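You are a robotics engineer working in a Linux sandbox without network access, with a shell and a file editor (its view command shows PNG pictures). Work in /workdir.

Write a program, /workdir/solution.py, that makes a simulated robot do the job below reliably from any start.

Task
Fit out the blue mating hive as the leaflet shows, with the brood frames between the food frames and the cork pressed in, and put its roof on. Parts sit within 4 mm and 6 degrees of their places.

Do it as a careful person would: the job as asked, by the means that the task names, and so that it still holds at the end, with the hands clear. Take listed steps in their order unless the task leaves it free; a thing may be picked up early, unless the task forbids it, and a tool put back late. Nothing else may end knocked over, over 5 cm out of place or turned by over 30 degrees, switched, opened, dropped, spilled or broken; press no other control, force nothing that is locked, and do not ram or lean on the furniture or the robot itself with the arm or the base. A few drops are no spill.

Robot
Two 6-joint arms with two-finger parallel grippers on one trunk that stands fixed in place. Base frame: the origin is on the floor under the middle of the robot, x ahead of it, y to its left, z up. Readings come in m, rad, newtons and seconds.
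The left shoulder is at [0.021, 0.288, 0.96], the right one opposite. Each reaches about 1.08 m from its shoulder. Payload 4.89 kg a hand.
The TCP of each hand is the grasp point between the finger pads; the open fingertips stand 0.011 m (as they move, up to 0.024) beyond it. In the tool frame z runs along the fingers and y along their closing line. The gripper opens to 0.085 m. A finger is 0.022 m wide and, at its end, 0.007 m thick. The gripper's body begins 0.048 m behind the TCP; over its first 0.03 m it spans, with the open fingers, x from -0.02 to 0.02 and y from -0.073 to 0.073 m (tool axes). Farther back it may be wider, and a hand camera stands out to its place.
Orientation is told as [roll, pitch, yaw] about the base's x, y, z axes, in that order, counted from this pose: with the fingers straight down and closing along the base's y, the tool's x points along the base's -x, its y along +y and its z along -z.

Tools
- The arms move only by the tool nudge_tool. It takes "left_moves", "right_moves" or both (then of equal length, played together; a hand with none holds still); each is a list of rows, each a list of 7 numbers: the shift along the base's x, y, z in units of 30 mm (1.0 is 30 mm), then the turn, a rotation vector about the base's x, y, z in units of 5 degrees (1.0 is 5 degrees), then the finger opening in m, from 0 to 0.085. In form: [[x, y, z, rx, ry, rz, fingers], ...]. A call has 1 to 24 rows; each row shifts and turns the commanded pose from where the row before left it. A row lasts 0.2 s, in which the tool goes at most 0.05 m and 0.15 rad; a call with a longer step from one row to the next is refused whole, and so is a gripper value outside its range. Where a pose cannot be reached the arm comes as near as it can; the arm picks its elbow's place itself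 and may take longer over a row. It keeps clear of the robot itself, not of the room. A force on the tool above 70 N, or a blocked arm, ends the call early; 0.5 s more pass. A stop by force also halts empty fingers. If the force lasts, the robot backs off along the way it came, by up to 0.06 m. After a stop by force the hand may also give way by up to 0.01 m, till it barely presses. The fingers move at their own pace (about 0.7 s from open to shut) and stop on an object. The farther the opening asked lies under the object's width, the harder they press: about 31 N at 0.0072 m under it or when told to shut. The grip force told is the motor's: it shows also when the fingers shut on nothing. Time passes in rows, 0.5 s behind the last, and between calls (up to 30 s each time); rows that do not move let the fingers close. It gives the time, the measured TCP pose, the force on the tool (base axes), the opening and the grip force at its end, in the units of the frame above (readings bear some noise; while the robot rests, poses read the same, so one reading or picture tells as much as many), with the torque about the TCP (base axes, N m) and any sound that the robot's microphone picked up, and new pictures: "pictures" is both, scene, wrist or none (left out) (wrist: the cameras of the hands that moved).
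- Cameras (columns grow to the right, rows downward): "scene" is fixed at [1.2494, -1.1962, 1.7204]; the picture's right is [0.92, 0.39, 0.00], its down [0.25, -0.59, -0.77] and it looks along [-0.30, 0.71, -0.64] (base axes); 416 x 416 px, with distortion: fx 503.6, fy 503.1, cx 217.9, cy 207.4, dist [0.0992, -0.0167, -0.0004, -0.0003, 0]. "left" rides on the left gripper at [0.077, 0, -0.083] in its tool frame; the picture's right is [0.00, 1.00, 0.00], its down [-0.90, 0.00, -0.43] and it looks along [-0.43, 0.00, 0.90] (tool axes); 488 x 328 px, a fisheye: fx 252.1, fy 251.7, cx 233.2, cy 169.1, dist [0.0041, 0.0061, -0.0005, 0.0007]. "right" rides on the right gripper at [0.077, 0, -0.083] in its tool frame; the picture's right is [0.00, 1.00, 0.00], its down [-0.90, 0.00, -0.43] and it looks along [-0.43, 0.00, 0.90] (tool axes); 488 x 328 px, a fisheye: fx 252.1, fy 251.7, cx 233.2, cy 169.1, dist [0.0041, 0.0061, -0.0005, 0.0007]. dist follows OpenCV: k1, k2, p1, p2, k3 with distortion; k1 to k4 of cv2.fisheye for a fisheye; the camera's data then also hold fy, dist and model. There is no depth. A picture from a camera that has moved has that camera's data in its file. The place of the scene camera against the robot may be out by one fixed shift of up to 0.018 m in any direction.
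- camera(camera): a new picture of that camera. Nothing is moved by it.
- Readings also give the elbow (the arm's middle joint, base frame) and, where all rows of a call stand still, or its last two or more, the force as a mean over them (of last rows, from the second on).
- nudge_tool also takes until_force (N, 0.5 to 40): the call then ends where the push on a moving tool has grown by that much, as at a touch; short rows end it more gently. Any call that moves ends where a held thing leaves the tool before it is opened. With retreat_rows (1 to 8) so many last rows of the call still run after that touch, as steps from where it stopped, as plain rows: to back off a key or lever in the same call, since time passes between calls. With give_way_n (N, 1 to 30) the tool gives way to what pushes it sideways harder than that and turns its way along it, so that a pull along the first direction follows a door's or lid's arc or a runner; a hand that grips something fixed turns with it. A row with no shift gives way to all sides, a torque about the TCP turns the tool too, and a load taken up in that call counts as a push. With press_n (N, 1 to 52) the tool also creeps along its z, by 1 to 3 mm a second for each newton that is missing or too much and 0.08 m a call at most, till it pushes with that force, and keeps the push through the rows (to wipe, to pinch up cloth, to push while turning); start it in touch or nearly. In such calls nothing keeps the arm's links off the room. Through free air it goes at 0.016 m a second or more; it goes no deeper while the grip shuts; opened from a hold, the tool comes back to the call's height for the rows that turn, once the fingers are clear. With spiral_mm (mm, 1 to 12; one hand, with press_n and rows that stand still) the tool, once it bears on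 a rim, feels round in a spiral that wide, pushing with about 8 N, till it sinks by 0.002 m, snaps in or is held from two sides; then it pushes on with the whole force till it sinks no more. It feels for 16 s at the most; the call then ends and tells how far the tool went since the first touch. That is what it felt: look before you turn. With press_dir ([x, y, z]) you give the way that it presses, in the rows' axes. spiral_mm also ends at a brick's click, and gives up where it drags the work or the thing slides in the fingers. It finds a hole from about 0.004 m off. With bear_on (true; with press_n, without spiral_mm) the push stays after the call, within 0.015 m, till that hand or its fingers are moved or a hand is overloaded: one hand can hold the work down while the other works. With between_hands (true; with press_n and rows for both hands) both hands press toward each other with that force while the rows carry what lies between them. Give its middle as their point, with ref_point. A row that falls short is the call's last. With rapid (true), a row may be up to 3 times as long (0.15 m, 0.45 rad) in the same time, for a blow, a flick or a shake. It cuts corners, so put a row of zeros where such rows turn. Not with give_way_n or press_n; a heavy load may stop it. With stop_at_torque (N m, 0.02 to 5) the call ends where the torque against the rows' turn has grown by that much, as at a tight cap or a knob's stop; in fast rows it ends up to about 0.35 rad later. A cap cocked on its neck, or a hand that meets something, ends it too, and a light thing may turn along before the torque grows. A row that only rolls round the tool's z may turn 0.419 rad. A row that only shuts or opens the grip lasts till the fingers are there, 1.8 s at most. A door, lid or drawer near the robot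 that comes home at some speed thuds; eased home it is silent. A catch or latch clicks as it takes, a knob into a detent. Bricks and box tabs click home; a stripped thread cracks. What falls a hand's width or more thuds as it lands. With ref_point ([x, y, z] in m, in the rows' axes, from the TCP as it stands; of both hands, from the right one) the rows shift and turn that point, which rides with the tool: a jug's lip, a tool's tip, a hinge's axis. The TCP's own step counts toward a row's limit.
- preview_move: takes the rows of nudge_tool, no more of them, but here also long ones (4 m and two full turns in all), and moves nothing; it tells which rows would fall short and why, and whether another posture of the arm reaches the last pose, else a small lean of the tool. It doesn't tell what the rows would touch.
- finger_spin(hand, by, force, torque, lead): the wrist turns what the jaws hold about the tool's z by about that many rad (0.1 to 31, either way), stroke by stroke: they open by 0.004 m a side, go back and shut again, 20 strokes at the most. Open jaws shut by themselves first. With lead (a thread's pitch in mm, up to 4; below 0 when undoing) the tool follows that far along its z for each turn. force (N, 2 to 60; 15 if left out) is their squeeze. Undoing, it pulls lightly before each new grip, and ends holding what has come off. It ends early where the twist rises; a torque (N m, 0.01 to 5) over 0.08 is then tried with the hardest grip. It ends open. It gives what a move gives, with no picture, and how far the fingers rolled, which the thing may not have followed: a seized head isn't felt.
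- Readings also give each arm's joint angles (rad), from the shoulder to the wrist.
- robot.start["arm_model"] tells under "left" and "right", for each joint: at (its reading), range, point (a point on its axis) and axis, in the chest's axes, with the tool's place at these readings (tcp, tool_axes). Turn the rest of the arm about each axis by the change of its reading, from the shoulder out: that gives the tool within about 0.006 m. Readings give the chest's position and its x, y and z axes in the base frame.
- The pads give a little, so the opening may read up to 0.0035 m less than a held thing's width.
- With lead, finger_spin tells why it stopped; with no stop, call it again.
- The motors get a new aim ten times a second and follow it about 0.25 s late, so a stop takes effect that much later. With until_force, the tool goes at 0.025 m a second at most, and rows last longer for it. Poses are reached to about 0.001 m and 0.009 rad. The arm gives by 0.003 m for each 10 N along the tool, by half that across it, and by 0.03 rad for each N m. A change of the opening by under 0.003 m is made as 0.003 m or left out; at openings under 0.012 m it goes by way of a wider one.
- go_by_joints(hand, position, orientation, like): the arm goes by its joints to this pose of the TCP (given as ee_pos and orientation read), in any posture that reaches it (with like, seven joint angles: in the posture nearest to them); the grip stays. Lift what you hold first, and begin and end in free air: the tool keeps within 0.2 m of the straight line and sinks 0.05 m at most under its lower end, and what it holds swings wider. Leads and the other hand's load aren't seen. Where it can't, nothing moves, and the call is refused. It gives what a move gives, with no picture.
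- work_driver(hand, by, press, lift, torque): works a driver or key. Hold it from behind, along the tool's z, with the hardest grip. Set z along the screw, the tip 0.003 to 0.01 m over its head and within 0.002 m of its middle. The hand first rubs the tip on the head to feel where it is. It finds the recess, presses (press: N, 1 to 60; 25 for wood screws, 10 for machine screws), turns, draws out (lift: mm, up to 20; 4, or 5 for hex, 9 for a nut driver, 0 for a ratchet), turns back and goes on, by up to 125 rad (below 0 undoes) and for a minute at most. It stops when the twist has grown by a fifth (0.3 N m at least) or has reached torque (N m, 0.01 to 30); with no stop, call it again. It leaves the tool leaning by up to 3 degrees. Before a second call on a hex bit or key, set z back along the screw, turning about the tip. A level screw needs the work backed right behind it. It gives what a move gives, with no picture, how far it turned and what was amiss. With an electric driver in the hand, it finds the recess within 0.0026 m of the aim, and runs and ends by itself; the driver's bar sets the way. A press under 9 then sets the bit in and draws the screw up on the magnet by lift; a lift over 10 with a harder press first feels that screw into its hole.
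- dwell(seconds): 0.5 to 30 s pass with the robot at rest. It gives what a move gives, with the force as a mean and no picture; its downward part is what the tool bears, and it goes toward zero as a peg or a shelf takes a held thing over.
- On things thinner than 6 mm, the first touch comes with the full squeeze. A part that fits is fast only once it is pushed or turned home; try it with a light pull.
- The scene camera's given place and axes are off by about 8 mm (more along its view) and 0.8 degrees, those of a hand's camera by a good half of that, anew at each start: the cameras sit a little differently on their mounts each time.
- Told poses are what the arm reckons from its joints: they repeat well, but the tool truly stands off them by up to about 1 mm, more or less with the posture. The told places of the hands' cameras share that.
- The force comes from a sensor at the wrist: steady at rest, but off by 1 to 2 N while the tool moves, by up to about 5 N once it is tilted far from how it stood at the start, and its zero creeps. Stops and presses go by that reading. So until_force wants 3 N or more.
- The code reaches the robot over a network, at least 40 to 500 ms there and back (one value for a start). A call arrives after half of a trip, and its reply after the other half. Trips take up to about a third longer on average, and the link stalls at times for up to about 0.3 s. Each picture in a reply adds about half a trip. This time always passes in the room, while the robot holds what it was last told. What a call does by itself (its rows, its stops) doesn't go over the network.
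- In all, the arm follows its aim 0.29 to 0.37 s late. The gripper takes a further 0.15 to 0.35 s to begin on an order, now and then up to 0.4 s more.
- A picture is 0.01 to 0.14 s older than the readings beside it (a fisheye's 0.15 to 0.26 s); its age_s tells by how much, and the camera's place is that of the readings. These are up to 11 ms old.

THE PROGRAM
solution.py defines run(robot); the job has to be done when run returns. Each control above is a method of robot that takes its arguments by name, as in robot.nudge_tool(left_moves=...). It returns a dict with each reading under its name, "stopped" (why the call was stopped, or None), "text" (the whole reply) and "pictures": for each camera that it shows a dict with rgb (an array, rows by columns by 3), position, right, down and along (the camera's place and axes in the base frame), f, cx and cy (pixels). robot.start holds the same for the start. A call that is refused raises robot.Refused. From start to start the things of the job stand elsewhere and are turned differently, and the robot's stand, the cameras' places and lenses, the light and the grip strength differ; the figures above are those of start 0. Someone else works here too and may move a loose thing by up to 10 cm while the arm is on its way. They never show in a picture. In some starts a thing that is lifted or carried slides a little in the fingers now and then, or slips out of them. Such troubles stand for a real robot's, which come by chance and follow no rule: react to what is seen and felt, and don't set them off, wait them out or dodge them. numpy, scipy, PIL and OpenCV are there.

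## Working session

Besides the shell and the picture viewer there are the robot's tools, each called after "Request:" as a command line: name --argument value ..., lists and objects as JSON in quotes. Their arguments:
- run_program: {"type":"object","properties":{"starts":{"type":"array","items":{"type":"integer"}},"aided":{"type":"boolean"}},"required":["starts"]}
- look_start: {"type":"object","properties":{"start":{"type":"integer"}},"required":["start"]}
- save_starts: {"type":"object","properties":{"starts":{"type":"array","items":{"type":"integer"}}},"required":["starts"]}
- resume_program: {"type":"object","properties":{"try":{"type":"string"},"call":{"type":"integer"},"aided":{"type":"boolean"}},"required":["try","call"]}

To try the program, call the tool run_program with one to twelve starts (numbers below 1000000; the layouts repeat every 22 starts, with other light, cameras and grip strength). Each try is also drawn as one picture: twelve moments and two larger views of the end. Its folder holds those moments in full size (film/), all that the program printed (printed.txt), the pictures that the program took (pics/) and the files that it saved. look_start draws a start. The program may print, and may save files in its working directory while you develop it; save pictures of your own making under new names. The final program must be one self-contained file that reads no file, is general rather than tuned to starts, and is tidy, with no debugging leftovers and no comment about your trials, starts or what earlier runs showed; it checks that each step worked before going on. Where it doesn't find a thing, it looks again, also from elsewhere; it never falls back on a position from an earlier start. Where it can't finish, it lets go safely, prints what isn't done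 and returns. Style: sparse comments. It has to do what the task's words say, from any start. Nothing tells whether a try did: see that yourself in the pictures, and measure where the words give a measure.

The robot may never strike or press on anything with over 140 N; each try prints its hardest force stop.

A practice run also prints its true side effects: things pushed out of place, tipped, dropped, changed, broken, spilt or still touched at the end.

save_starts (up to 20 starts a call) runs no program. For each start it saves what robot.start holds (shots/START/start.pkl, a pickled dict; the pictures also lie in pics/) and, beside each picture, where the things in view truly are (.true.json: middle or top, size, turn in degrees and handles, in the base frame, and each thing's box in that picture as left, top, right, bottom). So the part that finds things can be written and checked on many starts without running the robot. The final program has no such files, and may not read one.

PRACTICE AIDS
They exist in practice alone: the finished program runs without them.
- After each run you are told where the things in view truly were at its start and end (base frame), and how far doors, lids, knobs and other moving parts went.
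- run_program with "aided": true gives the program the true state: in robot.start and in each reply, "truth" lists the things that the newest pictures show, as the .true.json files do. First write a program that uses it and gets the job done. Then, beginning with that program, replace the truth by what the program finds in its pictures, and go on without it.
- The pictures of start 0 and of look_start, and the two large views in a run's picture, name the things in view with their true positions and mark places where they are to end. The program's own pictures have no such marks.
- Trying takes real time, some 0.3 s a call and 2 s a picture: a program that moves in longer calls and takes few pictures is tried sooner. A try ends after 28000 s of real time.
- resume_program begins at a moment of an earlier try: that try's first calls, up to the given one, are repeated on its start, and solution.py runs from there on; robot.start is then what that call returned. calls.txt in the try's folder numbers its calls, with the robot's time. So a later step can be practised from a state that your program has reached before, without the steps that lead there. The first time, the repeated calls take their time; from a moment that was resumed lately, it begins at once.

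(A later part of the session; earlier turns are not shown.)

Request:
run_program --starts '[8,9,32,33,34,35,37,38]' --aided true

```text
start 8: the program ran to its end; ended at 777 s after 264 calls; force stops 0; side effects: none; picture: runs/023_start8/film.png
truly, at the start (base frame, m): hive body middle [0.815, -0.343, 0.809], turned -47.0 degrees; frame feeder middle [0.721, -0.148, 0.813], turned -45.0 degrees; queen excluder middle [0.689, -0.116, 0.811], turned -45.0 degrees; food frame middle [0.581, -0.008, 0.814], turned -45.0 degrees; brood frame middle [0.636, -0.064, 0.814], turned -45.0 degrees; brood frame middle [0.664, -0.091, 0.814], turned -45.0 degrees; food frame middle [0.609, -0.036, 0.814], turned -45.0 degrees; feeder lid middle [0.646, -0.246, 0.764], turned -112.0 degrees; entrance slide middle [0.54, -0.165, 0.786], turned -45.0 degrees; inner cover middle [0.995, -0.628, 0.765], turned -49.0 degrees; queen cell holder middle [0.545, -0.253, 0.761], turned -107.0 degrees; hive roof middle [1.079, -0.423, 0.78], turned 42.0 degrees; vent cork middle [0.509, -0.085, 0.762], turned -45.0 degrees; frame rack middle [0.615, -0.12, 0.795], turned -45.0 degrees
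truly, at the end (base frame, m): hive body middle [0.815, -0.343, 0.809], turned -47.0 degrees; frame feeder middle [0.777, -0.283, 0.817], turned -47.0 degrees; queen excluder middle [0.796, -0.302, 0.815], turned -47.0 degrees; food frame middle [0.875, -0.387, 0.818], turned -47.0 degrees; brood frame middle [0.832, -0.342, 0.818], turned -48.0 degrees; brood frame middle [0.853, -0.365, 0.818], turned -47.0 degrees; food frame middle [0.81, -0.32, 0.818], turned -48.0 degrees; feeder lid middle [0.777, -0.282, 0.856], turned -47.0 degrees; entrance slide middle [0.775, -0.381, 0.788], turned -47.0 degrees; inner cover middle [0.825, -0.334, 0.881], turned -47.0 degrees; queen cell holder middle [0.887, -0.353, 0.875], turned -154.0 degrees; hive roof middle [0.826, -0.334, 0.892], turned -47.0 degrees; vent cork middle [0.785, -0.29, 0.882], turned -92.0 degrees; frame rack middle [0.615, -0.12, 0.795], turned -45.0 degrees

start 9: the program ran to its end; ended at 814 s after 280 calls; force stops 0; side effects: none; picture: runs/023_start9/film.png
truly, at the start (base frame, m): hive body middle [0.801, -0.268, 0.809], turned -84.0 degrees; frame feeder middle [0.721, -0.078, 0.813], turned -45.0 degrees; queen excluder middle [0.689, -0.045, 0.811], turned -45.0 degrees; food frame middle [0.581, 0.062, 0.814], turned -45.0 degrees; brood frame middle [0.636, 0.007, 0.814], turned -45.0 degrees; brood frame middle [0.664, -0.02, 0.814], turned -45.0 degrees; food frame middle [0.609, 0.035, 0.814], turned -45.0 degrees; feeder lid middle [0.59, -0.183, 0.764], turned -173.0 degrees; entrance slide middle [0.54, -0.094, 0.786], turned -45.0 degrees; inner cover middle [0.968, -0.546, 0.765], turned -47.0 degrees; queen cell holder middle [0.66, -0.141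, 0.769], turned -55.0 degrees; hive roof middle [1.103, -0.371, 0.781], turned 136.0 degrees; vent cork middle [0.509, -0.014, 0.762], turned -45.0 degrees; frame rack middle [0.615, -0.049, 0.795], turned -45.0 degrees
truly, at the end (base frame, m): hive body middle [0.801, -0.268, 0.809], turned -85.0 degrees; frame feeder middle [0.808, -0.197, 0.817], turned -84.0 degrees; queen excluder middle [0.809, -0.224, 0.815], turned -85.0 degrees; food frame middle [0.821, -0.339, 0.818], turned -85.0 degrees; brood frame middle [0.818, -0.308, 0.818], turned -84.0 degrees; brood frame middle [0.814, -0.277, 0.818], turned -85.0 degrees; food frame middle [0.812, -0.246, 0.818], turned -84.0 degrees; feeder lid middle [0.808, -0.197, 0.856], turned -84.0 degrees; entrance slide middle [0.746, -0.273, 0.788], turned -85.0 degrees; inner cover middle [0.814, -0.267, 0.881], turned -85.0 degrees; queen cell holder middle [0.851, -0.321, 0.875], turned -140.0 degrees; hive roof middle [0.815, -0.268, 0.892], turned 95.0 degrees; vent cork middle [0.809, -0.207, 0.882], turned -128.0 degrees; frame rack middle [0.615, -0.049, 0.795], turned -45.0 degrees

start 32: the program ran to its end; ended at 603 s after 230 calls; force stops 0; side effects: none; picture: runs/023_start32/film.png
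truly, at the start (base frame, m): hive body middle [0.883, -0.209, 0.809], turned 34.0 degrees; frame feeder middle [0.721, -0.078, 0.813], turned -45.0 degrees; queen excluder middle [0.689, -0.045, 0.811], turned -45.0 degrees; food frame middle [0.581, 0.062, 0.814], turned -45.0 degrees; brood frame middle [0.636, 0.007, 0.814], turned -45.0 degrees; brood frame middle [0.664, -0.02, 0.814], turned -45.0 degrees; food frame middle [0.609, 0.035, 0.814], turned -45.0 degrees; feeder lid middle [0.581, -0.14, 0.764], turned -41.0 degrees; entrance slide middle [0.54, -0.094, 0.786], turned -45.0 degrees; inner cover middle [0.94, -0.515, 0.765], turned 140.0 degrees; queen cell holder middle [0.458, -0.037, 0.769], turned -49.0 degrees; hive roof middle [1.089, -0.35, 0.78], turned 163.0 degrees; vent cork middle [0.526, -0.011, 0.762], turned 20.0 degrees; frame rack middle [0.615, -0.049, 0.795], turned -45.0 degrees
truly, at the end (base frame, m): hive body middle [0.883, -0.209, 0.809], turned 34.0 degrees; frame feeder middle [0.817, -0.237, 0.817], turned 34.0 degrees; queen excluder middle [0.84, -0.222, 0.815], turned 34.0 degrees; food frame middle [0.935, -0.159, 0.818], turned -147.0 degrees; brood frame middle [0.909, -0.175, 0.818], turned 34.0 degrees; brood frame middle [0.884, -0.192, 0.818], turned 34.0 degrees; food frame middle [0.858, -0.21, 0.818], turned 33.0 degrees; feeder lid middle [0.817, -0.237, 0.856], turned -146.0 degrees; entrance slide middle [0.913, -0.255, 0.788], turned 34.0 degrees; inner cover middle [0.876, -0.198, 0.881], turned 34.0 degrees; queen cell holder middle [0.905, -0.14, 0.875], turned 61.0 degrees; hive roof middle [1.089, -0.35, 0.78], turned 163.0 degrees; vent cork middle [0.826, -0.231, 0.882], turned 52.0 degrees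; frame rack middle [0.615, -0.049, 0.795], turned -45.0 degrees
Stopped: no grip reaches the roof. Not fitted: roof.

start 33: the program ran to its end; ended at 643 s after 262 calls; force stops 0; side effects: none; picture: runs/023_start33/film.png
truly, at the start (base frame, m): hive body middle [0.818, -0.24, 0.809], turned 49.0 degrees; frame feeder middle [0.758, -0.044, 0.813], turned -44.0 degrees; queen excluder middle [0.725, -0.012, 0.811], turned -44.0 degrees; food frame middle [0.616, 0.094, 0.814], turned -44.0 degrees; brood frame middle [0.672, 0.039, 0.814], turned -44.0 degrees; brood frame middle [0.7, 0.012, 0.814], turned -44.0 degrees; food frame middle [0.644, 0.067, 0.814], turned -44.0 degrees; feeder lid middle [0.677, -0.169, 0.764], turned 82.0 degrees; entrance slide middle [0.576, -0.063, 0.786], turned -44.0 degrees; inner cover middle [0.977, -0.449, 0.765], turned -39.0 degrees; queen cell holder middle [0.538, -0.066, 0.769], turned 81.0 degrees; hive roof middle [1.101, -0.347, 0.782], turned -39.0 degrees; vent cork middle [0.545, 0.017, 0.762], turned -44.0 degrees; frame rack middle [0.651, -0.017, 0.795], turned -44.0 degrees
truly, at the end (base frame, m): hive body middle [0.818, -0.24, 0.809], turned 49.0 degrees; frame feeder middle [0.762, -0.284, 0.817], turned 49.0 degrees; queen excluder middle [0.779, -0.264, 0.815], turned 49.0 degrees; food frame middle [0.854, -0.177, 0.818], turned 49.0 degrees; brood frame middle [0.835, -0.2, 0.818], turned 50.0 degrees; brood frame middle [0.814, -0.224, 0.818], turned 49.0 degrees; food frame middle [0.795, -0.247, 0.818], turned 49.0 degrees; feeder lid middle [0.762, -0.284, 0.856], turned 49.0 degrees; entrance slide middle [0.859, -0.276, 0.788], turned 49.0 degrees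; inner cover middle [0.808, -0.23, 0.881], turned 49.0 degrees; queen cell holder middle [0.821, -0.166, 0.875], turned 129.0 degrees; hive roof middle [0.809, -0.23, 0.892], turned -131.0 degrees; vent cork middle [0.769, -0.276, 0.882], turned 5.0 degrees

start 34: the program ran to its end; ended at 764 s after 260 calls; force stops 0; side effects: none; picture: runs/023_start34/film.png
truly, at the start (base frame, m): hive body middle [0.718, -0.356, 0.809], turned 107.0 degrees; frame feeder middle [0.644, -0.146, 0.813], turned -42.0 degrees; queen excluder middle [0.61, -0.116, 0.811], turned -42.0 degrees; food frame middle [0.496, -0.015, 0.814], turned -42.0 degrees; brood frame middle [0.554, -0.067, 0.814], turned -42.0 degrees; brood frame middle [0.584, -0.092, 0.814], turned -42.0 degrees; food frame middle [0.525, -0.041, 0.814], turned -42.0 degrees; feeder lid middle [0.545, -0.248, 0.764], turned 165.0 degrees; entrance slide middle [0.464, -0.173, 0.786], turned -42.0 degrees; inner cover middle [0.946, -0.628, 0.765], turned -64.0 degrees; queen cell holder middle [0.489, -0.139, 0.769], turned 142.0 degrees; hive roof middle [1.096, -0.555, 0.782], turned -64.0 degrees; vent cork middle [0.429, -0.095, 0.762], turned -42.0 degrees; frame rack middle [0.537, -0.124, 0.795], turned -42.0 degrees
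truly, at the end (base frame, m): hive body middle [0.718, -0.356, 0.809], turned 107.0 degrees; frame feeder middle [0.726, -0.426, 0.817], turned 107.0 degrees; queen excluder middle [0.718, -0.4, 0.815], turned 107.0 degrees; food frame middle [0.684, -0.291, 0.818], turned 107.0 degrees; brood frame middle [0.693, -0.32, 0.818], turned 107.0 degrees; brood frame middle [0.702, -0.35, 0.818], turned 107.0 degrees; food frame middle [0.711, -0.38, 0.818], turned 107.0 degrees; feeder lid middle [0.726, -0.426, 0.856], turned 106.0 degrees; entrance slide middle [0.771, -0.339, 0.788], turned 107.0 degrees; inner cover middle [0.706, -0.36, 0.881], turned 107.0 degrees; queen cell holder middle [0.658, -0.315, 0.875], turned -110.0 degrees; hive roof middle [0.706, -0.36, 0.892], turned -73.0 degrees; vent cork middle [0.723, -0.417, 0.882], turned 80.0 degrees; frame rack middle [0.537, -0.124, 0.795], turned -42.0 degrees

start 35: the program ran to its end; ended at 833 s after 239 calls; force stops 0; side effects: none; picture: runs/023_start35/film.png
truly, at the start (base frame, m): hive body middle [0.758, -0.367, 0.809], turned 48.0 degrees; frame feeder middle [0.651, -0.148, 0.813], turned -45.0 degrees; queen excluder middle [0.618, -0.116, 0.811], turned -45.0 degrees; food frame middle [0.511, -0.008, 0.814], turned -45.0 degrees; brood frame middle [0.566, -0.064, 0.814], turned -45.0 degrees; brood frame middle [0.593, -0.091, 0.814], turned -45.0 degrees; food frame middle [0.538, -0.036, 0.814], turned -45.0 degrees; feeder lid middle [0.504, -0.276, 0.763], turned -27.0 degrees; entrance slide middle [0.469, -0.165, 0.786], turned -45.0 degrees; inner cover middle [0.938, -0.676, 0.765], turned 136.0 degrees; queen cell holder middle [0.444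, -0.218, 0.761], turned 127.0 degrees; hive roof middle [1.115, -0.553, 0.782], turned 171.0 degrees; vent cork middle [0.438, -0.085, 0.762], turned -45.0 degrees; frame rack middle [0.544, -0.12, 0.795], turned -45.0 degrees
truly, at the end (base frame, m): hive body middle [0.757, -0.366, 0.809], turned 48.0 degrees; frame feeder middle [0.701, -0.41, 0.817], turned 49.0 degrees; queen excluder middle [0.718, -0.389, 0.815], turned 49.0 degrees; food frame middle [0.794, -0.303, 0.818], turned 48.0 degrees; brood frame middle [0.753, -0.35, 0.818], turned 49.0 degrees; brood frame middle [0.774, -0.326, 0.818], turned 49.0 degrees; food frame middle [0.733, -0.373, 0.818], turned 49.0 degrees; feeder lid middle [0.701, -0.409, 0.856], turned -131.0 degrees; entrance slide middle [0.798, -0.402, 0.788], turned 48.0 degrees; inner cover middle [0.747, -0.358, 0.881], turned 49.0 degrees; queen cell holder middle [0.76, -0.295, 0.875], turned 177.0 degrees; hive roof middle [1.115, -0.553, 0.782], turned 171.0 degrees; vent cork middle [0.707, -0.403, 0.882], turned 4.0 degrees; frame rack middle [0.545, -0.12, 0.795], turned -45.0 degrees
Stopped: no grip reaches the roof. Not fitted: roof.

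start 37: the program ran to its end; ended at 728 s after 263 calls; force stops 0; side effects: none; picture: runs/023_start37/film.png
truly, at the start (base frame, m): hive body middle [0.817, -0.305, 0.809], turned -24.0 degrees; frame feeder middle [0.686, -0.184, 0.813], turned -45.0 degrees; queen excluder middle [0.653, -0.151, 0.811], turned -45.0 degrees; food frame middle [0.546, -0.044, 0.814], turned -45.0 degrees; brood frame middle [0.601, -0.099, 0.814], turned -45.0 degrees; brood frame middle [0.629, -0.126, 0.814], turned -45.0 degrees; food frame middle [0.573, -0.071, 0.814], turned -45.0 degrees; feeder lid middle [0.512, -0.29, 0.762], turned -39.0 degrees; entrance slide middle [0.504, -0.2, 0.786], turned -45.0 degrees; inner cover middle [0.889, -0.618, 0.765], turned -51.0 degrees; queen cell holder middle [0.422, -0.083, 0.761], turned -87.0 degrees; hive roof middle [1.018, -0.514, 0.782], turned -51.0 degrees; vent cork middle [0.474, -0.12, 0.762], turned -45.0 degrees; frame rack middle [0.58, -0.155, 0.795], turned -45.0 degrees
truly, at the end (base frame, m): hive body middle [0.818, -0.305, 0.809], turned -24.0 degrees; frame feeder middle [0.759, -0.264, 0.817], turned -25.0 degrees; queen excluder middle [0.784, -0.275, 0.815], turned -24.0 degrees; food frame middle [0.888, -0.323, 0.818], turned -24.0 degrees; brood frame middle [0.86, -0.31, 0.818], turned -24.0 degrees; brood frame middle [0.832, -0.298, 0.818], turned -24.0 degrees; food frame middle [0.804, -0.285, 0.818], turned -24.0 degrees; feeder lid middle [0.759, -0.264, 0.856], turned 155.0 degrees; entrance slide middle [0.795, -0.356, 0.788], turned -24.0 degrees; inner cover middle [0.824, -0.292, 0.881], turned -24.0 degrees; queen cell holder middle [0.889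, -0.286, 0.875], turned -112.0 degrees; hive roof middle [0.824, -0.292, 0.892], turned 156.0 degrees; vent cork middle [0.769, -0.268, 0.882], turned -69.0 degrees; frame rack middle [0.58, -0.155, 0.795], turned -45.0 degrees

start 38: the program ran to its end; ended at 1212 s after 363 calls; force stops 0; side effects: none; picture: runs/023_start38/film.png
truly, at the start (base frame, m): hive body middle [0.786, -0.298, 0.809], turned 112.0 degrees; frame feeder middle [0.721, -0.078, 0.813], turned -45.0 degrees; queen excluder middle [0.689, -0.045, 0.811], turned -45.0 degrees; food frame middle [0.581, 0.062, 0.814], turned -45.0 degrees; brood frame middle [0.636, 0.007, 0.814], turned -45.0 degrees; brood frame middle [0.664, -0.02, 0.814], turned -45.0 degrees; food frame middle [0.609, 0.035, 0.814], turned -45.0 degrees; feeder lid middle [0.622, -0.167, 0.764], turned 68.0 degrees; entrance slide middle [0.54, -0.094, 0.786], turned -45.0 degrees; inner cover middle [1.017, -0.582, 0.765], turned -34.0 degrees; queen cell holder middle [0.541, -0.184, 0.761], turned 154.0 degrees; hive roof middle [1.073, -0.389, 0.782], turned -43.0 degrees; vent cork middle [0.509, -0.014, 0.762], turned -45.0 degrees; frame rack middle [0.615, -0.049, 0.795], turned -45.0 degrees
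truly, at the end (base frame, m): hive body middle [0.822, -0.211, 0.809], turned 107.0 degrees; frame feeder middle [0.829, -0.281, 0.817], turned 107.0 degrees; queen excluder middle [0.821, -0.255, 0.815], turned 107.0 degrees; food frame middle [0.79, -0.145, 0.818], turned 107.0 degrees; brood frame middle [0.797, -0.175, 0.818], turned 107.0 degrees; brood frame middle [0.806, -0.205, 0.818], turned 107.0 degrees; food frame middle [0.815, -0.235, 0.818], turned 107.0 degrees; feeder lid middle [0.829, -0.281, 0.856], turned 107.0 degrees; entrance slide middle [0.875, -0.194, 0.788], turned 108.0 degrees; inner cover middle [0.81, -0.214, 0.881], turned 107.0 degrees; queen cell holder middle [0.763, -0.169, 0.875], turned -99.0 degrees; hive roof middle [0.81, -0.213, 0.892], turned 107.0 degrees; vent cork middle [0.827, -0.271, 0.882], turned 65.0 degrees; frame rack middle [0.615, -0.049, 0.795], turned -45.0 degrees
```

```bash
cd /workdir && ls && ls dev dev/src && wc -l dev/src/* && python3 dev/sum.py 023
```

```text
__pycache__
dev
pics
runs
shots
solution.py
start0
view
dev:
ba.py
base0.py
bias.py
build.sh
cam.py
collect.py
debug.py
dims.py
ed.py
ev.py
fits.pkl
inj.sh
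lg.sh
mont.py
mounts.pkl
old
ortho.py
p.py
pickerr.py
plans.py
scores.py
sheet.py
show.py
src
sum.py
t1.py
t10.py
t11.py
t12.py
t13.py
t2.py
t3.py
t4.py
t5.py
t6.py
t7.py
t8.py
t9.py
truth.py
v.py
x13.npy
x15.npy
z.py

dev/src:
10_head.py
20_models.py
30_vision.py
40_arm.py
50_parts.py
60_job.py
   92 dev/src/10_head.py
  141 dev/src/20_models.py
  298 dev/src/30_vision.py
  104 dev/src/40_arm.py
   79 dev/src/50_parts.py
  624 dev/src/60_job.py
 1338 total
023_start32 |ensl 24 |fe 6 7 0 |feli 0 |quex -0 |fibrfr -0 |sebrfr 4 5 0 |fifofr 0 |sefofr 1 |inco -1 |quceho -1 |co 2 pT noplan <<<no grip reaches the roof@229>>> FAILED
023_start33 |ensl 23 |fe 4 6 1 |feli 0 |quex 1 |fibrfr -0 |sebrfr 5 6 0 |fifofr 5 0 |sefofr 1 |inco 1 |quceho -0 |co 2 pT noplan drag <<the roof lies out of the way@240>> |ro 1 DONE
023_start34 |ensl 24 |fe -0 |feli -2 |quex 0 |fibrfr 29 29 29 -0 |sebrfr 4 -1 |fifofr 1 |sefofr 4 -1 |inco -1 |quceho -1 |co 2 pT |ro 1 DONE
023_start35 |ensl 24 |fe 1 |feli 6 0 |quex -1 |fibrfr 1 |sebrfr -0 |fifofr 0 |sefofr 0 |inco 0 |quceho 0 |co 1 pT found@238(e399,t4) noplan <<<no grip reaches the roof@238>>> FAILED
023_start37 |ensl 24 |fe 1 |feli 1 |quex -1 |fibrfr -2 |sebrfr 0 |fifofr 3 <<it slipped out of the fingers@143>> found@158(e2,t0) |sefofr 0 |inco 1 |quceho -1 |co 1 pT |ro 1 DONE
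023_start38 found@34(e1,t0) |ensl 24 |fe 0 |feli -1 |quex -1 |fibrfr 6 0 |sebrfr 4 7 4 0 |fifofr <<it slipped out of the fingers@166>> found@181(e1,t0) |fifofr 0 |sefofr <<it slipped out of the fingers@206>> found@222(e1,t0) |sefofr 4 5 5 4 -0 |inco 3 3 2 2 |quceho -1 |co 1 pT |ro 14 15 11 8 DONE
023_start8 found@15(e2,t0) |ensl 24 |fe -0 |feli 2 |quex 5 5 -0 |fibrfr 3 5 5 0 |sebrfr 29 -1 |fifofr -2 |sefofr -0 |inco -0 |quceho -0 |co 0 pT |ro 2 DONE
023_start9 |ensl 24 |fe 1 |feli <<it slipped out of the fingers@50>> |feli 1 |quex 1 |fibrfr -2 |sebrfr <<it slipped out of the fingers@118>> found@133(e2,t0) |sebrfr 1 |fifofr 0 |sefofr 1 |inco 4 3 2 |quceho -0 |co 5 pT |ro 2 DONE
```

```bash
cd /workdir && cat dev/src/60_job.py
```

```text
# ---------------------------------------------------------------- the job

def backed(T, distance):
    """The tool pose drawn back as steeply as the fingers can pass what is between them."""
    return shift(*unit(UP - T[:3, 1] * T[2, 1]) * distance) @ T


class Job:
    GLIMPSED, FOUND = 0.15, 0.3
    LEANS = (-2, 2, *range(-60, 61, 5))
    DITHER = ((0, 0), (1.2, 0), (-1.2, 0), (0, 1.2), (0, -1.2), (2.4, 0), (-2.4, 0), (1.5, 1.5), (-1.5, -1.5),
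              (1.5, -1.5), (-1.5, 1.5), (0, 2.4), (0, -2.4), (3.6, 0), (-3.6, 0))

    def __init__(self, robot):
        self.robot = robot
        self.arm = Arm(robot, 'right')
        self.mount = np.eye(4)
        self.camera = inv(self.arm.pose) @ View(robot.start['pictures']['right']).told
        self.hand = Thing('hand', gripper(85), self.arm.pose)
        self.hive, self.rack = Thing('hive', HIVE, level=TABLE), Thing('rack', LOADED_RACK, level=TABLE)
        self.leaflet = Thing('leaflet', LEAFLET, level=TABLE)
        self.parts = kit(self.hive)
        self.anchor = self.hive
        self.held = self.grip = self.source = self.doubted = self.table = None

    def others(self, *things):
        return [t for t in (self.hive, self.rack, self.leaflet, *self.parts) if t.local is not None and t not in things]

    def over_table(self, points):
        """How far the points lie within the part of the table on which things were seen to stand."""
        return -(np.atleast_2d(points)[:, :2] @ self.table[:, :2].T + self.table[:, 2]).max()

    def floor_at(self, point):
        return TABLE + BOARD * MM * (abs(apply(inv(self.rack.pose), point)[:2]).max() < 0.124)

    # -------- moving about

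    def lifted(self, T, load=None):
        """The pose lifted till the hand and its load (points in the tool frame) pass over everything."""
        if load is None:
            load = apply(self.held.local, self.held.shape.corners) if self.held else np.empty((0, 3))
        top = max(thing.corners[:, 2].max() for thing in self.others(self.held, self.leaflet)) + 0.02
        return shift(z=max(0, top - apply(T, np.r_[gripper(20).corners, load])[:, 2].min())) @ T

    def raised(self, T, load=None):
        """The same, but tilted outward a little where the arm would fall short up there."""
        axis = np.cross(self.arm.outward(T[:3, 3]), UP)
        for tilt in range(0, 15, 2):
            P = self.lifted(shift(*T[:3, 3]) @ turn(*axis * tilt * DEG) @ shift(*-T[:3, 3]) @ T, load)
            if self.arm.posture(P)[0] > Arm.SPARE:
                break
        return P

    def travel(self, T, **options):
        """Up, over and down to the pose."""
        start, end = self.raised(self.arm.pose), self.raised(T)
        between = [self.arm.drawn_in(self.lifted(P)) for P in self.arm.line(start, end)]
        self.arm.move(self.arm.drawn_in(start), *between, end, T, **options)
        if self.arm.stopped or norm((self.arm.pose - T)[:3, 3]) > 0.02:
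            raise Trouble('the arm did not get where it was sent')

    def view(self):
        """The picture that came with the last move."""
        self.hand.pose = self.arm.pose
        fingers = Thing('hand', gripper(round(self.arm.gap / MM)), self.arm.pose)
        return View(self.arm.reply['pictures']['right'], self.mount, [fingers])

    def viewpoint(self, target, yaw, distance, lean=0.0):
        """A pose from which the camera looks at the target; the hand tilts outward where it must."""
        for tilt in range(0, 60, 5):
            T = turn(*np.cross(self.arm.outward(target), UP) * tilt * DEG) @ hand(yaw, lean)
            T = self.lifted(shift(*(target - apply(T @ self.camera, [0, 0, distance]))) @ T)
            if self.arm.posture(T)[0] > Arm.SPARE:
                break
        return T if self.arm.reaches(T) and self.clear(T, 0.085, self.others(self.held)) else None

    def look_from(self, *poses):
        views = []
        for T in poses:
            if T is not None:
                with contextlib.suppress(Trouble):
                    self.travel(T, look=True)
                    views.append(self.view())
        return views

    # -------- finding things

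    def survey(self):
        """Finds the hive, calibrates the hand camera on it, and finds the rack and the parts."""
        Arm(self.robot, 'left').move(shift(0.42, 0.45, 1.2) @ hand())
        scene = [View(self.robot.start['pictures']['scene'])]
        for thing in (self.hive, self.rack):
            guesses = search(thing.shape, FLAT, scene, [], (0.7, -0.1), 0.7, count=6)
            thing.pose = upright(best(rated_fits(thing, guesses, scene, [], (30, 30, 10, 1, 1, 10)))[1])
        views = self.calibrate()

        guesses = search(LEAFLET, FLAT, scene + views, [self.hive], self.hive.middle, 0.5, count=60)
        facing = [P for P in guesses if P[:3, 1] @ unit(P[:3, 3] - self.hive.middle) > 0.7]
        score, pose = best(rated_fits(self.leaflet, facing[:10], views, [self.hive], (30, 30, 1, 0.1, 0.1, 10), reaches=(12, 8, 4, 3)))
        self.leaflet.pose = pose if score > self.FOUND else None

        for yaw in (90, 0, 180, 270):
            views += self.look_from(self.viewpoint(self.rack.middle, yaw_of(self.rack.pose) + yaw * DEG, 0.36, -20 * DEG))
            if self.match(self.rack, search(LOADED_RACK, FLAT, views[-1:], [], self.rack.middle, 0.15), views[-1:], self.GLIMPSED) > self.FOUND:
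                break
        self.rack.shape = RACK
        for part in self.parts:
            seen, near, radius = (views, self.hive, 0.5) if part.shape in BULKY else (views[-1:], self.rack, 0.3)
            rests = part.rests if part.shape is HOLDER else [np.eye(4)]
            if self.match(part, self.usual_poses(part, seen, near.middle, radius, rests), seen, self.FOUND):
                part.ride(self.rack if self.floor_at(part.middle) > TABLE else None)
        self.table = ConvexHull(np.concatenate([thing.corners[:, :2] for thing in self.others(self.leaflet)])).equations

    def calibrate(self):
        hive = self.hive
        for _ in range(3):
            middle = apply(hive.pose, [0, 0, RIM * MM])
            bearing = self.arm.posture(shift(*middle) @ hand())[2]
            views = self.look_from(*(self.viewpoint(middle, bearing + yaw * DEG, distance, lean * DEG) for yaw, distance, lean
                                     in ((-135, 0.3, -15), (-45, 0.22, -5), (45, 0.3, -10), (135, 0.22, -5))))
            guesses = [hive.pose] + [P for view in views for P in search(HIVE, FLAT, [view], [], middle, 0.15, 1)]
            singles = [best(rated_fits(hive, guesses, [view], [], (20, 20, 10, 1, 1, 10), reaches=(12, 6, 3))) for view in views]
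            yaw = yaw_of(best(singles)[1])
            middle = np.median([pose[:2, 3] for _, pose in singles], 0)
            trials = []
            for flip in (0, np.pi):
                self.mount[:] = np.eye(4)
                found = fit(hive.at(shift(*middle, TABLE) @ turn(z=yaw + flip)), views, [],
                            (8, 8, 0.3, 0.1, 0.1, 8), (14, 8, 4, 3, 2), calibrate=True)
                trials.append(([agreement(found, [view]) for view in views], found.pose, self.mount.copy()))
            scores, hive.pose, self.mount[:] = max(trials, key=lambda trial: sum(trial[0]))
            if min(scores) > self.FOUND:
                return views
        raise Hopeless('the hive was not found')

    def fits(self, thing, guesses, views):
        if thing.level is None:
            sway = 10 if thing.tumbled else thing.sway
            slack = (8, 8, max(1.5 if thing.shape.round else 3, sway / 2), sway, sway, 6)
        else:
            slack = (1.5, 1.5, 0.5, 0.15, 0.15, 0.7) if thing.carrier else (8, 8, 1, 0.15, 0.15, 6)
        return rated_fits(thing, guesses, views, self.others(thing), slack)

    def match(self, thing, guesses, views, least):
        """Takes the best fit from these guesses as the thing's pose, if the pictures bear it out."""
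        score, pose = best(self.fits(thing, guesses, views))
        if score > least:
            thing.pose = pose
        return score if score > least else 0

    def refit(self, thing, views, least=GLIMPSED):
        """Brings a pose up to date where the thing has hardly moved; tells how surely it is still there."""
        return self.match(thing, [thing.pose if thing.level is None else upright(thing.pose, thing.level)], views, least)

    def follow(self, thing, views):
        """The same for a thing that stands flat and may have been shifted."""
        score = self.refit(thing, views)
        if score > self.FOUND or not views:
            return score
        guesses = search(thing.shape, [shift(z=thing.level)], views, [], thing.middle, 0.15, 3)
        guesses = [P @ turn(z=np.pi * (abs(wrap(yaw_of(P) - yaw_of(thing.pose))) > np.pi / 2)) for P in guesses]
        return self.match(thing, guesses, views, max(1.5 * score, self.GLIMPSED)) or score

    def usual_poses(self, part, views, centre, radius, rests):
        """Where the part may stand in the rack, or lie flat in one of these ways."""
        if part.shape in (FEEDER, EXCLUDER, BROOD, FOOD):
            return [self.rack.pose @ mm(x, 54.5, RAIL) for x in RACK_SLOTS]
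        if part.shape is SLIDE:
            return [self.rack.pose @ mm(-21.5, -85, BOARD)]
        poses = search(part.shape, [part.shape.resting(rest, TABLE + 0.005) for rest in rests], views, self.others(part), centre, radius, 3)
        return [part.shape.resting(P, self.floor_at(P[:3, 3])) if part.shape.round else P for P in poses]

    @staticmethod
    def borne(thing, others):
        """Whether the table, a board or another thing is there to bear it."""
        height = thing.corners[:, 2].min() - TABLE
        return height > -0.005 and (height < 0.013 or any(thing.clearance(other) < 0.004 for other in others))

    def rummage(self, part, views, centre, radius):
        """Rated poses, the best first, for a part that may lie any way up, on the table or on top of something."""
        if not views:
            return []
        shape, others, part.tumbled = part.shape, self.others(part), False
        usual = self.usual_poses(part, views, centre, radius, part.rests) + [part.base.pose @ seat for seat in part.seats()[:1]]
        rated = [(1.1 * score, pose, False) for score, pose in self.fits(part, usual, views)]
        tips = [turn(y=tilt * DEG) @ turn(z=side * DEG) for tilt in range(0, 181, 30)
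                for side in range(0, 1 if shape.round or tilt % 180 == 0 else 180, 30)]
        guesses = [] if part.local is None else [part.pose]
        for height in (4, 50, 100, 130):
            rests = [shape.resting(tip, TABLE + height * MM) for tip in tips]
            guesses += search(shape, rests, views, others, centre, radius, 2)[:24 if height < 10 else 8]
        guesses += [P @ turn(z=np.pi) for P in guesses if shape is COVER]
        for score, pose in rated_fits(part, guesses, views, others, (15, 15, 15, 20, 20, 20), reaches=(10, 7, 5, 4, 3, 2),
                                      pivot=shift(*shape.middle)):
            rated.append((score, pose @ turn(z=np.pi * (shape is SLIDE and pose[2, 1] > 0.5)), True))
        return sorted((r for r in rated if norm((apply(r[1], shape.middle) - centre)[:2]) < 1.5 * radius
                       and self.borne(part.at(r[1]), others)), key=first, reverse=True)

    def outlooks(self, thing):
        """Poses from which to look at the thing's last place, the best first."""
        distance = 0.22 + norm(thing.corners - thing.middle).max() * 0.7
        skin = thing.shape.skin[::3]
        points, normals = apply(thing.pose, skin[:, :3]), skin[:, 3:6] @ thing.pose[:3, :3].T
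        rated = []
        for k in range(4):
            T = self.viewpoint(thing.middle, yaw_of(thing.pose) + (k + 0.5) * np.pi / 2, distance, 5 * DEG)
            if T is not None:
                eye = (T @ self.camera)[:3, 3]
                area = np.maximum((normals * unit(eye - points)).sum(1), 0)
                for other in self.others(self.held):
                    area[other.hides(eye, points)] = 0
                spin = abs(self.arm.posture(T)[1] - self.arm.posture(self.arm.pose)[1])
                rated.append((area.sum() * (1 - 0.04 * spin), T))
        return [T for _, T in sorted(rated, key=first, reverse=True)]

    def leads(self, part):
        """Poses that the part seems to have, from pictures of its last place and then of the table all round."""
        places = []
        for near in [part] * (part.local is not None) + [self.rack, self.hive]:
            sides = [near.pose @ turn(z=k * np.pi / 2) for k in range(4)]
            views = self.look_from(*self.outlooks(part) if near is part else
                                   (self.viewpoint(apply(P, [-0.13, 0, 0]), yaw_of(P), 0.35, -15 * DEG) for P in sides))
            if near is self.rack:
                self.follow(near, views)
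            rated = self.rummage(part, views, near.middle, 0.2 if near is part else 0.35)
            fresh = (pose for score, pose, _ in rated if score > self.GLIMPSED
                     and all(norm(apply(pose, part.shape.middle) - place) > 0.03 for place in places))
            for pose in itertools.islice(fresh, 2):
                places.append(apply(pose, part.shape.middle))
                yield pose

    def find(self, part):
        """Looks till the part is seen; if it is not where it was, then from all sides. Gives the pictures that show it."""
        views = [] if part.local is None else self.look_from(*self.outlooks(part)[:1])
        if views and self.refit(part, views, self.FOUND):
            return views
        found = [(0, None, None, None)]
        for part.pose in self.leads(part):
            views = self.look_from(*self.outlooks(part))
            found += [(*rated, views) for rated in self.rummage(part, views, part.middle, 0.03)]
            if best(found)[0] > self.FOUND:
                break
        score, pose, tumbled, views = best(found)
        if score < self.GLIMPSED:
            raise Hopeless(f'the {part.name} was not found')
        part.pose, part.tumbled = pose, tumbled
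        return views

    # -------- planning a grip

    def clear(self, T, opening, things):
        """Whether the hand can come down to the pose."""
        shape = gripper(round(opening / MM), camera=True)
        wrist, _ = self.arm.wrist_joints(T)
        if apply(T, shape.corners)[:, 2].min() < TABLE + 0.5 * MM or wrist[:, 2].min() < TABLE + 0.07:
            return False
        return all(thing.shape.distance(apply(inv(thing.pose), wrist)).min() > 0.065
                   and all(Thing('hand', shape, backed(T, d)).clearance(thing) > 0.8 * MM for d in (0, 0.015, 0.04))
                   for thing in things)

    def passable(self, T, load=None):
        return self.arm.reaches(T, backed(T, 0.02), self.raised(T, load))

    def suits(self, part, plan, pose, opening):
        """Whether the hand can be at the part, with this grip, when the part has this pose."""
        T = pose @ plan.grasp
< truncated lines 269-329 >
            self.arm.fingers(plan.opening)
            raise Trouble(f'the {part.name} was not gripped')
        self.hand.pose, self.source = self.arm.pose, part.pose
        part.home = part.pose if part.home is None else part.home
        part.ride(self.hand)
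        part.local, part.level, part.tumbled, self.held, self.grip = inv(plan.grasp), None, False, part, plan
        self.arm.slide(UP * 0.03, step=0.01)

    def check_hold(self, view):
        """Measures how the part sits between the fingers, which leave it free to slide and to swing."""
        part, plan = self.held, self.grip
        if not self.holding(plan):
            raise Trouble(f'the {part.name} left the fingers')
        pivot = plan.grasp @ shift(z=fingertip(plan.width) - 0.005)
        pads, units = self.hand.pose @ inv(plan.grasp) @ pivot, np.repeat([MM, DEG], 3)
        slack = (1.5, 1, 1.2, 0.3, 0.3, 0.01) if part.shape.round else (1.5, 1, 1.2, 1, 0.8, 0.7)
        others = self.others(part)

        def rated(x, z, swing):
            found = fit(part.at(pads @ mm(x, 0, z) @ turn(y=swing * DEG) @ inv(pivot)), [view], others, slack, pivot=pivot)
            x, y, z, twist, swing, _ = departure(inv(pads) @ found.pose @ pivot) / units
            likely = (1 - 0.15 * min(1, (x / 4) ** 2 + (z / 3) ** 2 + (swing / 4) ** 2)) * np.exp(-(y / 4) ** 2 - (twist / 6) ** 2 - (swing / 40) ** 2)
            return likely * agreement(found, [view], others), found.pose

        starts = [(departure(inv(pads) @ part.pose @ pivot) / units)[::2], (0, 0, 0), (2.5, 0, 0), (-2.5, 0, 0)]
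        starts += [(*pads[2, :3:2] * -sink, 0) for sink in (-3, 4, 8)] + [(0, 0, 5), (0, 0, -5)] * (not part.shape.round)
        score, pose = best(rated(*start) for start in starts)
        if score < 1.1 * self.FOUND and not part.shape.round:
            starts = itertools.product((-6, -2, 2, 6), (-2, 2, 6, 10), range(-32, 33, 8))
            score, pose = best([(score, pose), *(rated(*start) for start in starts)])
        if score > self.GLIMPSED:
            part.pose = shift(*self.hand.pose[:3, 0] * part.bevel) @ pose

    def let_go(self):
        self.hand.pose = self.arm.pose
        self.held.ride(None)
        self.held = None
        self.arm.fingers(min(max(self.arm.gap, self.grip.width) + 0.007, 0.085))
        self.arm.slide((backed(self.arm.pose, 0.05) - self.arm.pose)[:3, 3], step=0.015)

    def set_down(self, pose):
        """Puts what is held at a pose that is not its seat; feels for the way in if it is stopped short."""
        part = self.held
        self.travel(self.raised(pose @ inv(part.local)), look=True)
        self.check_hold(self.view())
        T = pose @ inv(part.local)
        self.arm.move(self.raised(T))
        for aside in self.DITHER[:9]:
            if any(aside):
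                self.arm.slide(UP * 0.005)
                self.trim(shift(*pose[:2, :2] @ aside * MM, self.arm.pose[2, 3] - T[2, 3]) @ T)
            self.lower(self.arm.pose[2, 3] - T[2, 3] + 0.01, step=0.003)
            if self.arm.pose[2, 3] - T[2, 3] < 0.004:
                break
        self.let_go()

    def free_hand(self):
        """What is still held goes back to where it was taken from; what has fallen is to be looked for below."""
        part = self.held
        if part:
            self.arm.send([], hold=5)
            if self.holding(self.grip):
                return self.set_down(self.source)
            self.let_go()
            part.pose = part.shape.resting(part.pose, TABLE)

    # -------- making a part easier to take

    def rearrange(self, part, views):
        """Moves a part to where a grip suits both it and its seat."""
        for way in self.ways(part):
            if self.plan(part, shift(*way * 0.7) @ part.pose) and self.drag(part, way):
                return
        grips = list(itertools.islice(self.grips(part, part.pose, range(-180, 180, 10)), 30))
        usable = ((plan, pose) for pose in self.spots(part) if grips
                  if (plan := next((plan for plan in grips if self.suits(part, plan, pose, plan.opening)), None)))
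        for plan, pose in itertools.islice(usable, 40):
            if self.plan(part, pose):
                self.take(part, plan, views)
                return self.set_down(pose)
        raise Hopeless(f'no grip reaches the {part.name}')

    def ways(self, part):
        """Free ways along which a part that lies flat on the table or a board could be slid, those toward the robot first."""
        if part.shape.round or part.corners[:, 2].min() > TABLE + 0.015 or np.ptp(part.corners[:, 2]) > 0.063:
            return
        inward = -self.arm.outward(part.middle)
        gaps = {other: min(0.015, part.at(mm(z=4) @ part.pose).clearance(other) - MM) for other in self.others(part)}
        for length, angle in itertools.product((0.04, 0.06, 0.08, 0.1), sorted(range(-160, 181, 20), key=abs)):
            way = apply(turn(z=angle * DEG), inward * length)
            if self.over_table(part.middle + way) > min(0.05, self.over_table(part.middle)) and all(
                    part.at(shift(*way * k + UP * 0.004) @ part.pose).clearance(other) > gap
                    for k in (0.5, 1) for other, gap in gaps.items()):
                yield way

    def drag(self, part, way):
        """Slides the part under the shut fingertips; tells whether there was a place to press on."""
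        skin = part.shape.skin[part.shape.skin[:, 3:6] @ part.pose[2, :3] > 0.9]
        spots = apply(part.pose, skin[:, :3])
        aside = norm((spots - part.middle)[:, :2])
        near = (aside < 0.05) & ~part.hides(part.middle + UP, spots)
        spots = spots[near][np.argsort((aside + 2 * spots[:, 2])[near])]
        outward = self.arm.outward(part.middle)
        for tilt, spot, yaw in itertools.product(range(0, 46, 5), spots[::1 + len(spots) // 40], (0, 45, -45, 90)):
            T = turn(*np.cross(outward, UP) * tilt * DEG) @ hand(np.arctan2(outward[1], outward[0]) + yaw * DEG)
            T = shift(*spot + UP * (0.003 + 0.011 * np.sin(tilt * DEG))) @ T @ shift(z=-fingertip(0))
            if self.passable(T) and self.clear(T, 0.0, self.others()) and self.clear(shift(*way) @ T, 0.0, self.others(part)):
                self.travel(backed(T, 0.015), grip=0.0)
                self.arm.fingers(0.0)
                self.lower(0.03)
                self.arm.send([(way * 0, way * 0)] * 3 + [(way / 12, way * 0)] * 12, press_n=13, press_dir=[0, 0, -1])
                self.arm.slide(UP * 0.05, step=0.01)
                part.pose = shift(*way) @ part.pose
                return True
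        return False

    def spots(self, part):
        """Free poses to put the part down at: where it first stood, then on the table with the most room around."""
        if part.home is not None and norm((part.home - part.pose)[:3, 3]) > 0.01:
            yield part.home
        others = self.others(part)
        solid = np.concatenate([apply(other.pose, other.shape.edges[::2, :3]) for other in others])
        solid = solid[solid[:, 2] > TABLE + 0.01, :2]
        places = [p for p in part.middle[:2] + np.mgrid[-12:13, -12:13].reshape(2, -1).T * 0.04 if self.over_table(p) > 0.03]
        for place in sorted(places, key=lambda p: 0.1 * norm(p - self.arm.base[:2]) - norm(solid - p).min())[:25]:
            for rest, yaw in itertools.product(part.rests, range(0, 360, 30)):
                pose = turn(z=yaw * DEG) @ rest @ shift(*-part.shape.middle)
                pose = part.shape.resting(shift(*place) @ pose, self.floor_at([*place, TABLE]))
                there = part.at(mm(z=6) @ pose)
                if self.over_table(there.corners) > -0.02 and all(there.clearance(other) > 0.005 for other in others):
                    yield pose

    # -------- placing

    def aim(self, rise, aside=(0, 0)):
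        """The tool pose that holds the part this far over its place. With the slide, the hand leans clear of the wall."""
        part = self.held
        for lean in range(10 if part.shape is SLIDE else 1):
            T = part.entry(self.grip.seat) @ turn(x=lean * DEG) @ inv(part.local)
            if part.shape is not SLIDE or Thing('hand', gripper(28), self.hive.pose @ T).clearance(self.hive) > 0.5 * MM:
                break
        return shift(z=rise) @ part.base.pose @ mm(*aside) @ T

    def glance(self, T, thing):
        """A pose near this one from which the camera sees much of the thing, past what the hand holds."""
        self.arm.send([], look=True)
        view, edges, outward = self.view(), thing.shape.edges[::3], self.arm.outward(T[:3, 3])
        rated = [(0, T)]
        for back, aside, rise in itertools.product((0, 0.06, 0.12, 0.18), (-0.18, -0.09, 0, 0.09, 0.18), (0, 0.06, 0.12)):
            P = self.raised(shift(*np.cross(UP, outward) * aside - outward * back + UP * rise) @ T)
            load = self.held.at(P @ self.held.local)
            if self.arm.reaches(P) and self.over_table(load.middle) > 0.04:
                seen = view.moved(P @ inv(self.arm.pose)).shows(apply(thing.pose, edges[:, :3]), thing, [load])
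                rated.append((abs(edges[seen, 3:5]).sum(0).prod(), P))
        return best(rated)[1]

    def sight(self):
        """From the last picture, updates the held part and its base; tells whether that is in sight."""
        view = self.view()
        self.check_hold(view)
        seen = self.follow(self.anchor, [view])
        if self.held.base is not self.anchor:
            self.refit(self.held.base, [view])
        return seen

    def trim(self, target):
        """Goes to the tool pose, with the held part's origin as near to its aim as the arm steps."""
        self.arm.move(target)
        for _ in range(3):
            error = ((target - self.arm.pose) @ self.held.local)[:3, 3] * [1, 1, 0]
            if abs(error).max() < 0.55 * MM:
                break
            self.arm.slide(np.rint(error / MM) * MM)

    def place(self):
        """Lowers the held part into its seat by sight, and by feel where it catches."""
        part, rise = self.held, self.held.mouth
        above = self.raised(self.aim(rise))
        for aside in (part.shape in BULKY, True):
            self.travel(self.glance(above, self.anchor) if aside else above, look=True)
            if self.sight():
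                break
        else:
            raise Trouble('the hive is not in sight')
        off_wall = -4 * (part.shape is SLIDE)
        self.arm.move(self.raised(self.aim(rise, (0, 3 * off_wall))))
        self.arm.move(self.aim(rise, (0, off_wall)), step=0.02, until_force=6)
        if self.arm.stopped:
            self.arm.slide(UP * 0.015)
            rise = ((self.arm.pose - self.aim(0)) @ part.local)[2, 3]
        for aside in self.DITHER:
            self.arm.send([], look=True)
            if part.shape in BULKY:
                self.check_hold(self.view())
            else:
                self.sight()
            on_rim = part.shape is SLIDE or rise > 0.02
            self.trim(self.aim(rise, aside[::-1] if on_rim else aside))
            self.lower(rise + (0.0 if part.shape is SLIDE else 0.012))
            height = ((self.arm.pose - self.aim(0)) @ part.local)[2, 3]
            if height < part.leeway:
                return self.let_go()
            rise = height + 0.005
            self.arm.slide(UP * 0.005)
        raise Trouble(f'the {part.name} does not go in')

    def touch(self, T):
        """The height at which the fingertips meet something under this pose."""
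        self.arm.move(shift(z=T[2, 3] - self.arm.pose[2, 3]) @ self.arm.pose, T, step=0.01)
        self.lower(0.04)
        return self.arm.pose[2, 3]

    def press(self, part):
        """Pushes the part home with the shut fingertips, unless it stands cocked; tells by touch whether it is home."""
        top = apply(part.nearest_seat(), [0, 0, part.shape.corners[:, 2].max()])
        poses = [shift(*top + UP * 0.02) @ hand(yaw_of(self.arm.pose @ DOWN) + k * np.pi / 2) @ shift(z=-fingertip(0)) for k in range(4)]
        above = next((T for T in poses if self.passable(T)), poses[0])
        self.travel(above, grip=0.0)
        self.arm.fingers(0.0)
        floor = self.touch(shift(*self.hive.pose[:3, 1] * 0.03) @ above)
        height = self.touch(above) - floor
        for _ in range(2 * int(0.009 < height < 0.0185)):
            self.arm.send([], hold=8, press_n=40)
            height = self.touch(above) - floor
            if height < 0.014:
                break
        self.arm.slide(UP * 0.06)
        self.arm.fingers(0.05)
        return 0.009 < height < 0.014

    def seated(self, part):
        """Whether the part is seen to sit in its place; in doubt, it is looked at from elsewhere too."""
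        guesses = [inv(part.base.pose) @ part.nearest_seat(), part.local]
        views = []
        for T in [self.arm.pose] * (part.shape not in BULKY) + self.outlooks(part)[:2]:
            views += self.look_from(T)
            if not views:
                continue
            self.refit(self.anchor, views)
            if self.match(part, [part.base.pose @ guess for guess in guesses], views, self.GLIMPSED) and part.miss() < part.tolerance:
                return True
        return False

    # -------- the steps

    def attempt(self, part):
        views = self.find(part)
        if part.miss() > 0.7 * part.tolerance:
            plan = self.plan(part, part.pose)
            if plan is None:
                self.rearrange(part, views)
                raise Trouble(f'the {part.name} lies out of the way')
            self.take(part, plan, views)
            self.place()
        part.ride(part.base)
        if not (self.press(part) if part.shape is CORK else self.seated(part)):
            raise Trouble(f'the {part.name} does not sit right')
        part.level = part.nearest_seat()[2, 3]
        part.pose = upright(part.pose, part.level)

    def install(self, part):
        for tried in range(10):
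            try:
                if tried or part.shape is ROOF:
                    self.free_hand()
                    self.follow(self.anchor, self.look_from(*self.outlooks(self.anchor)[:2]))
                self.attempt(part)
                break
            except (Trouble, self.robot.Refused) as trouble:
                reason = str(trouble)
        else:
            raise Hopeless(reason)
        if part.shape is COVER:
            part.ride(None)
            self.hive.ride(part)
            self.anchor = part

    def withdraw(self):
        for _ in range(3):
            with contextlib.suppress(Trouble, self.robot.Refused):
                self.free_hand()
                return self.travel(shift(0.5, -0.3, 1.1) @ hand(), grip=0.085)


def run(robot):
    job = Job(robot)
    left = list(job.parts)
    try:
        job.survey()
        while left:
            job.install(left[0])
            left.pop(0)
    except Hopeless as reason:
        print(f'Stopped: {reason}. Not fitted: {", ".join(part.name for part in left)}.')
    job.withdraw()
```

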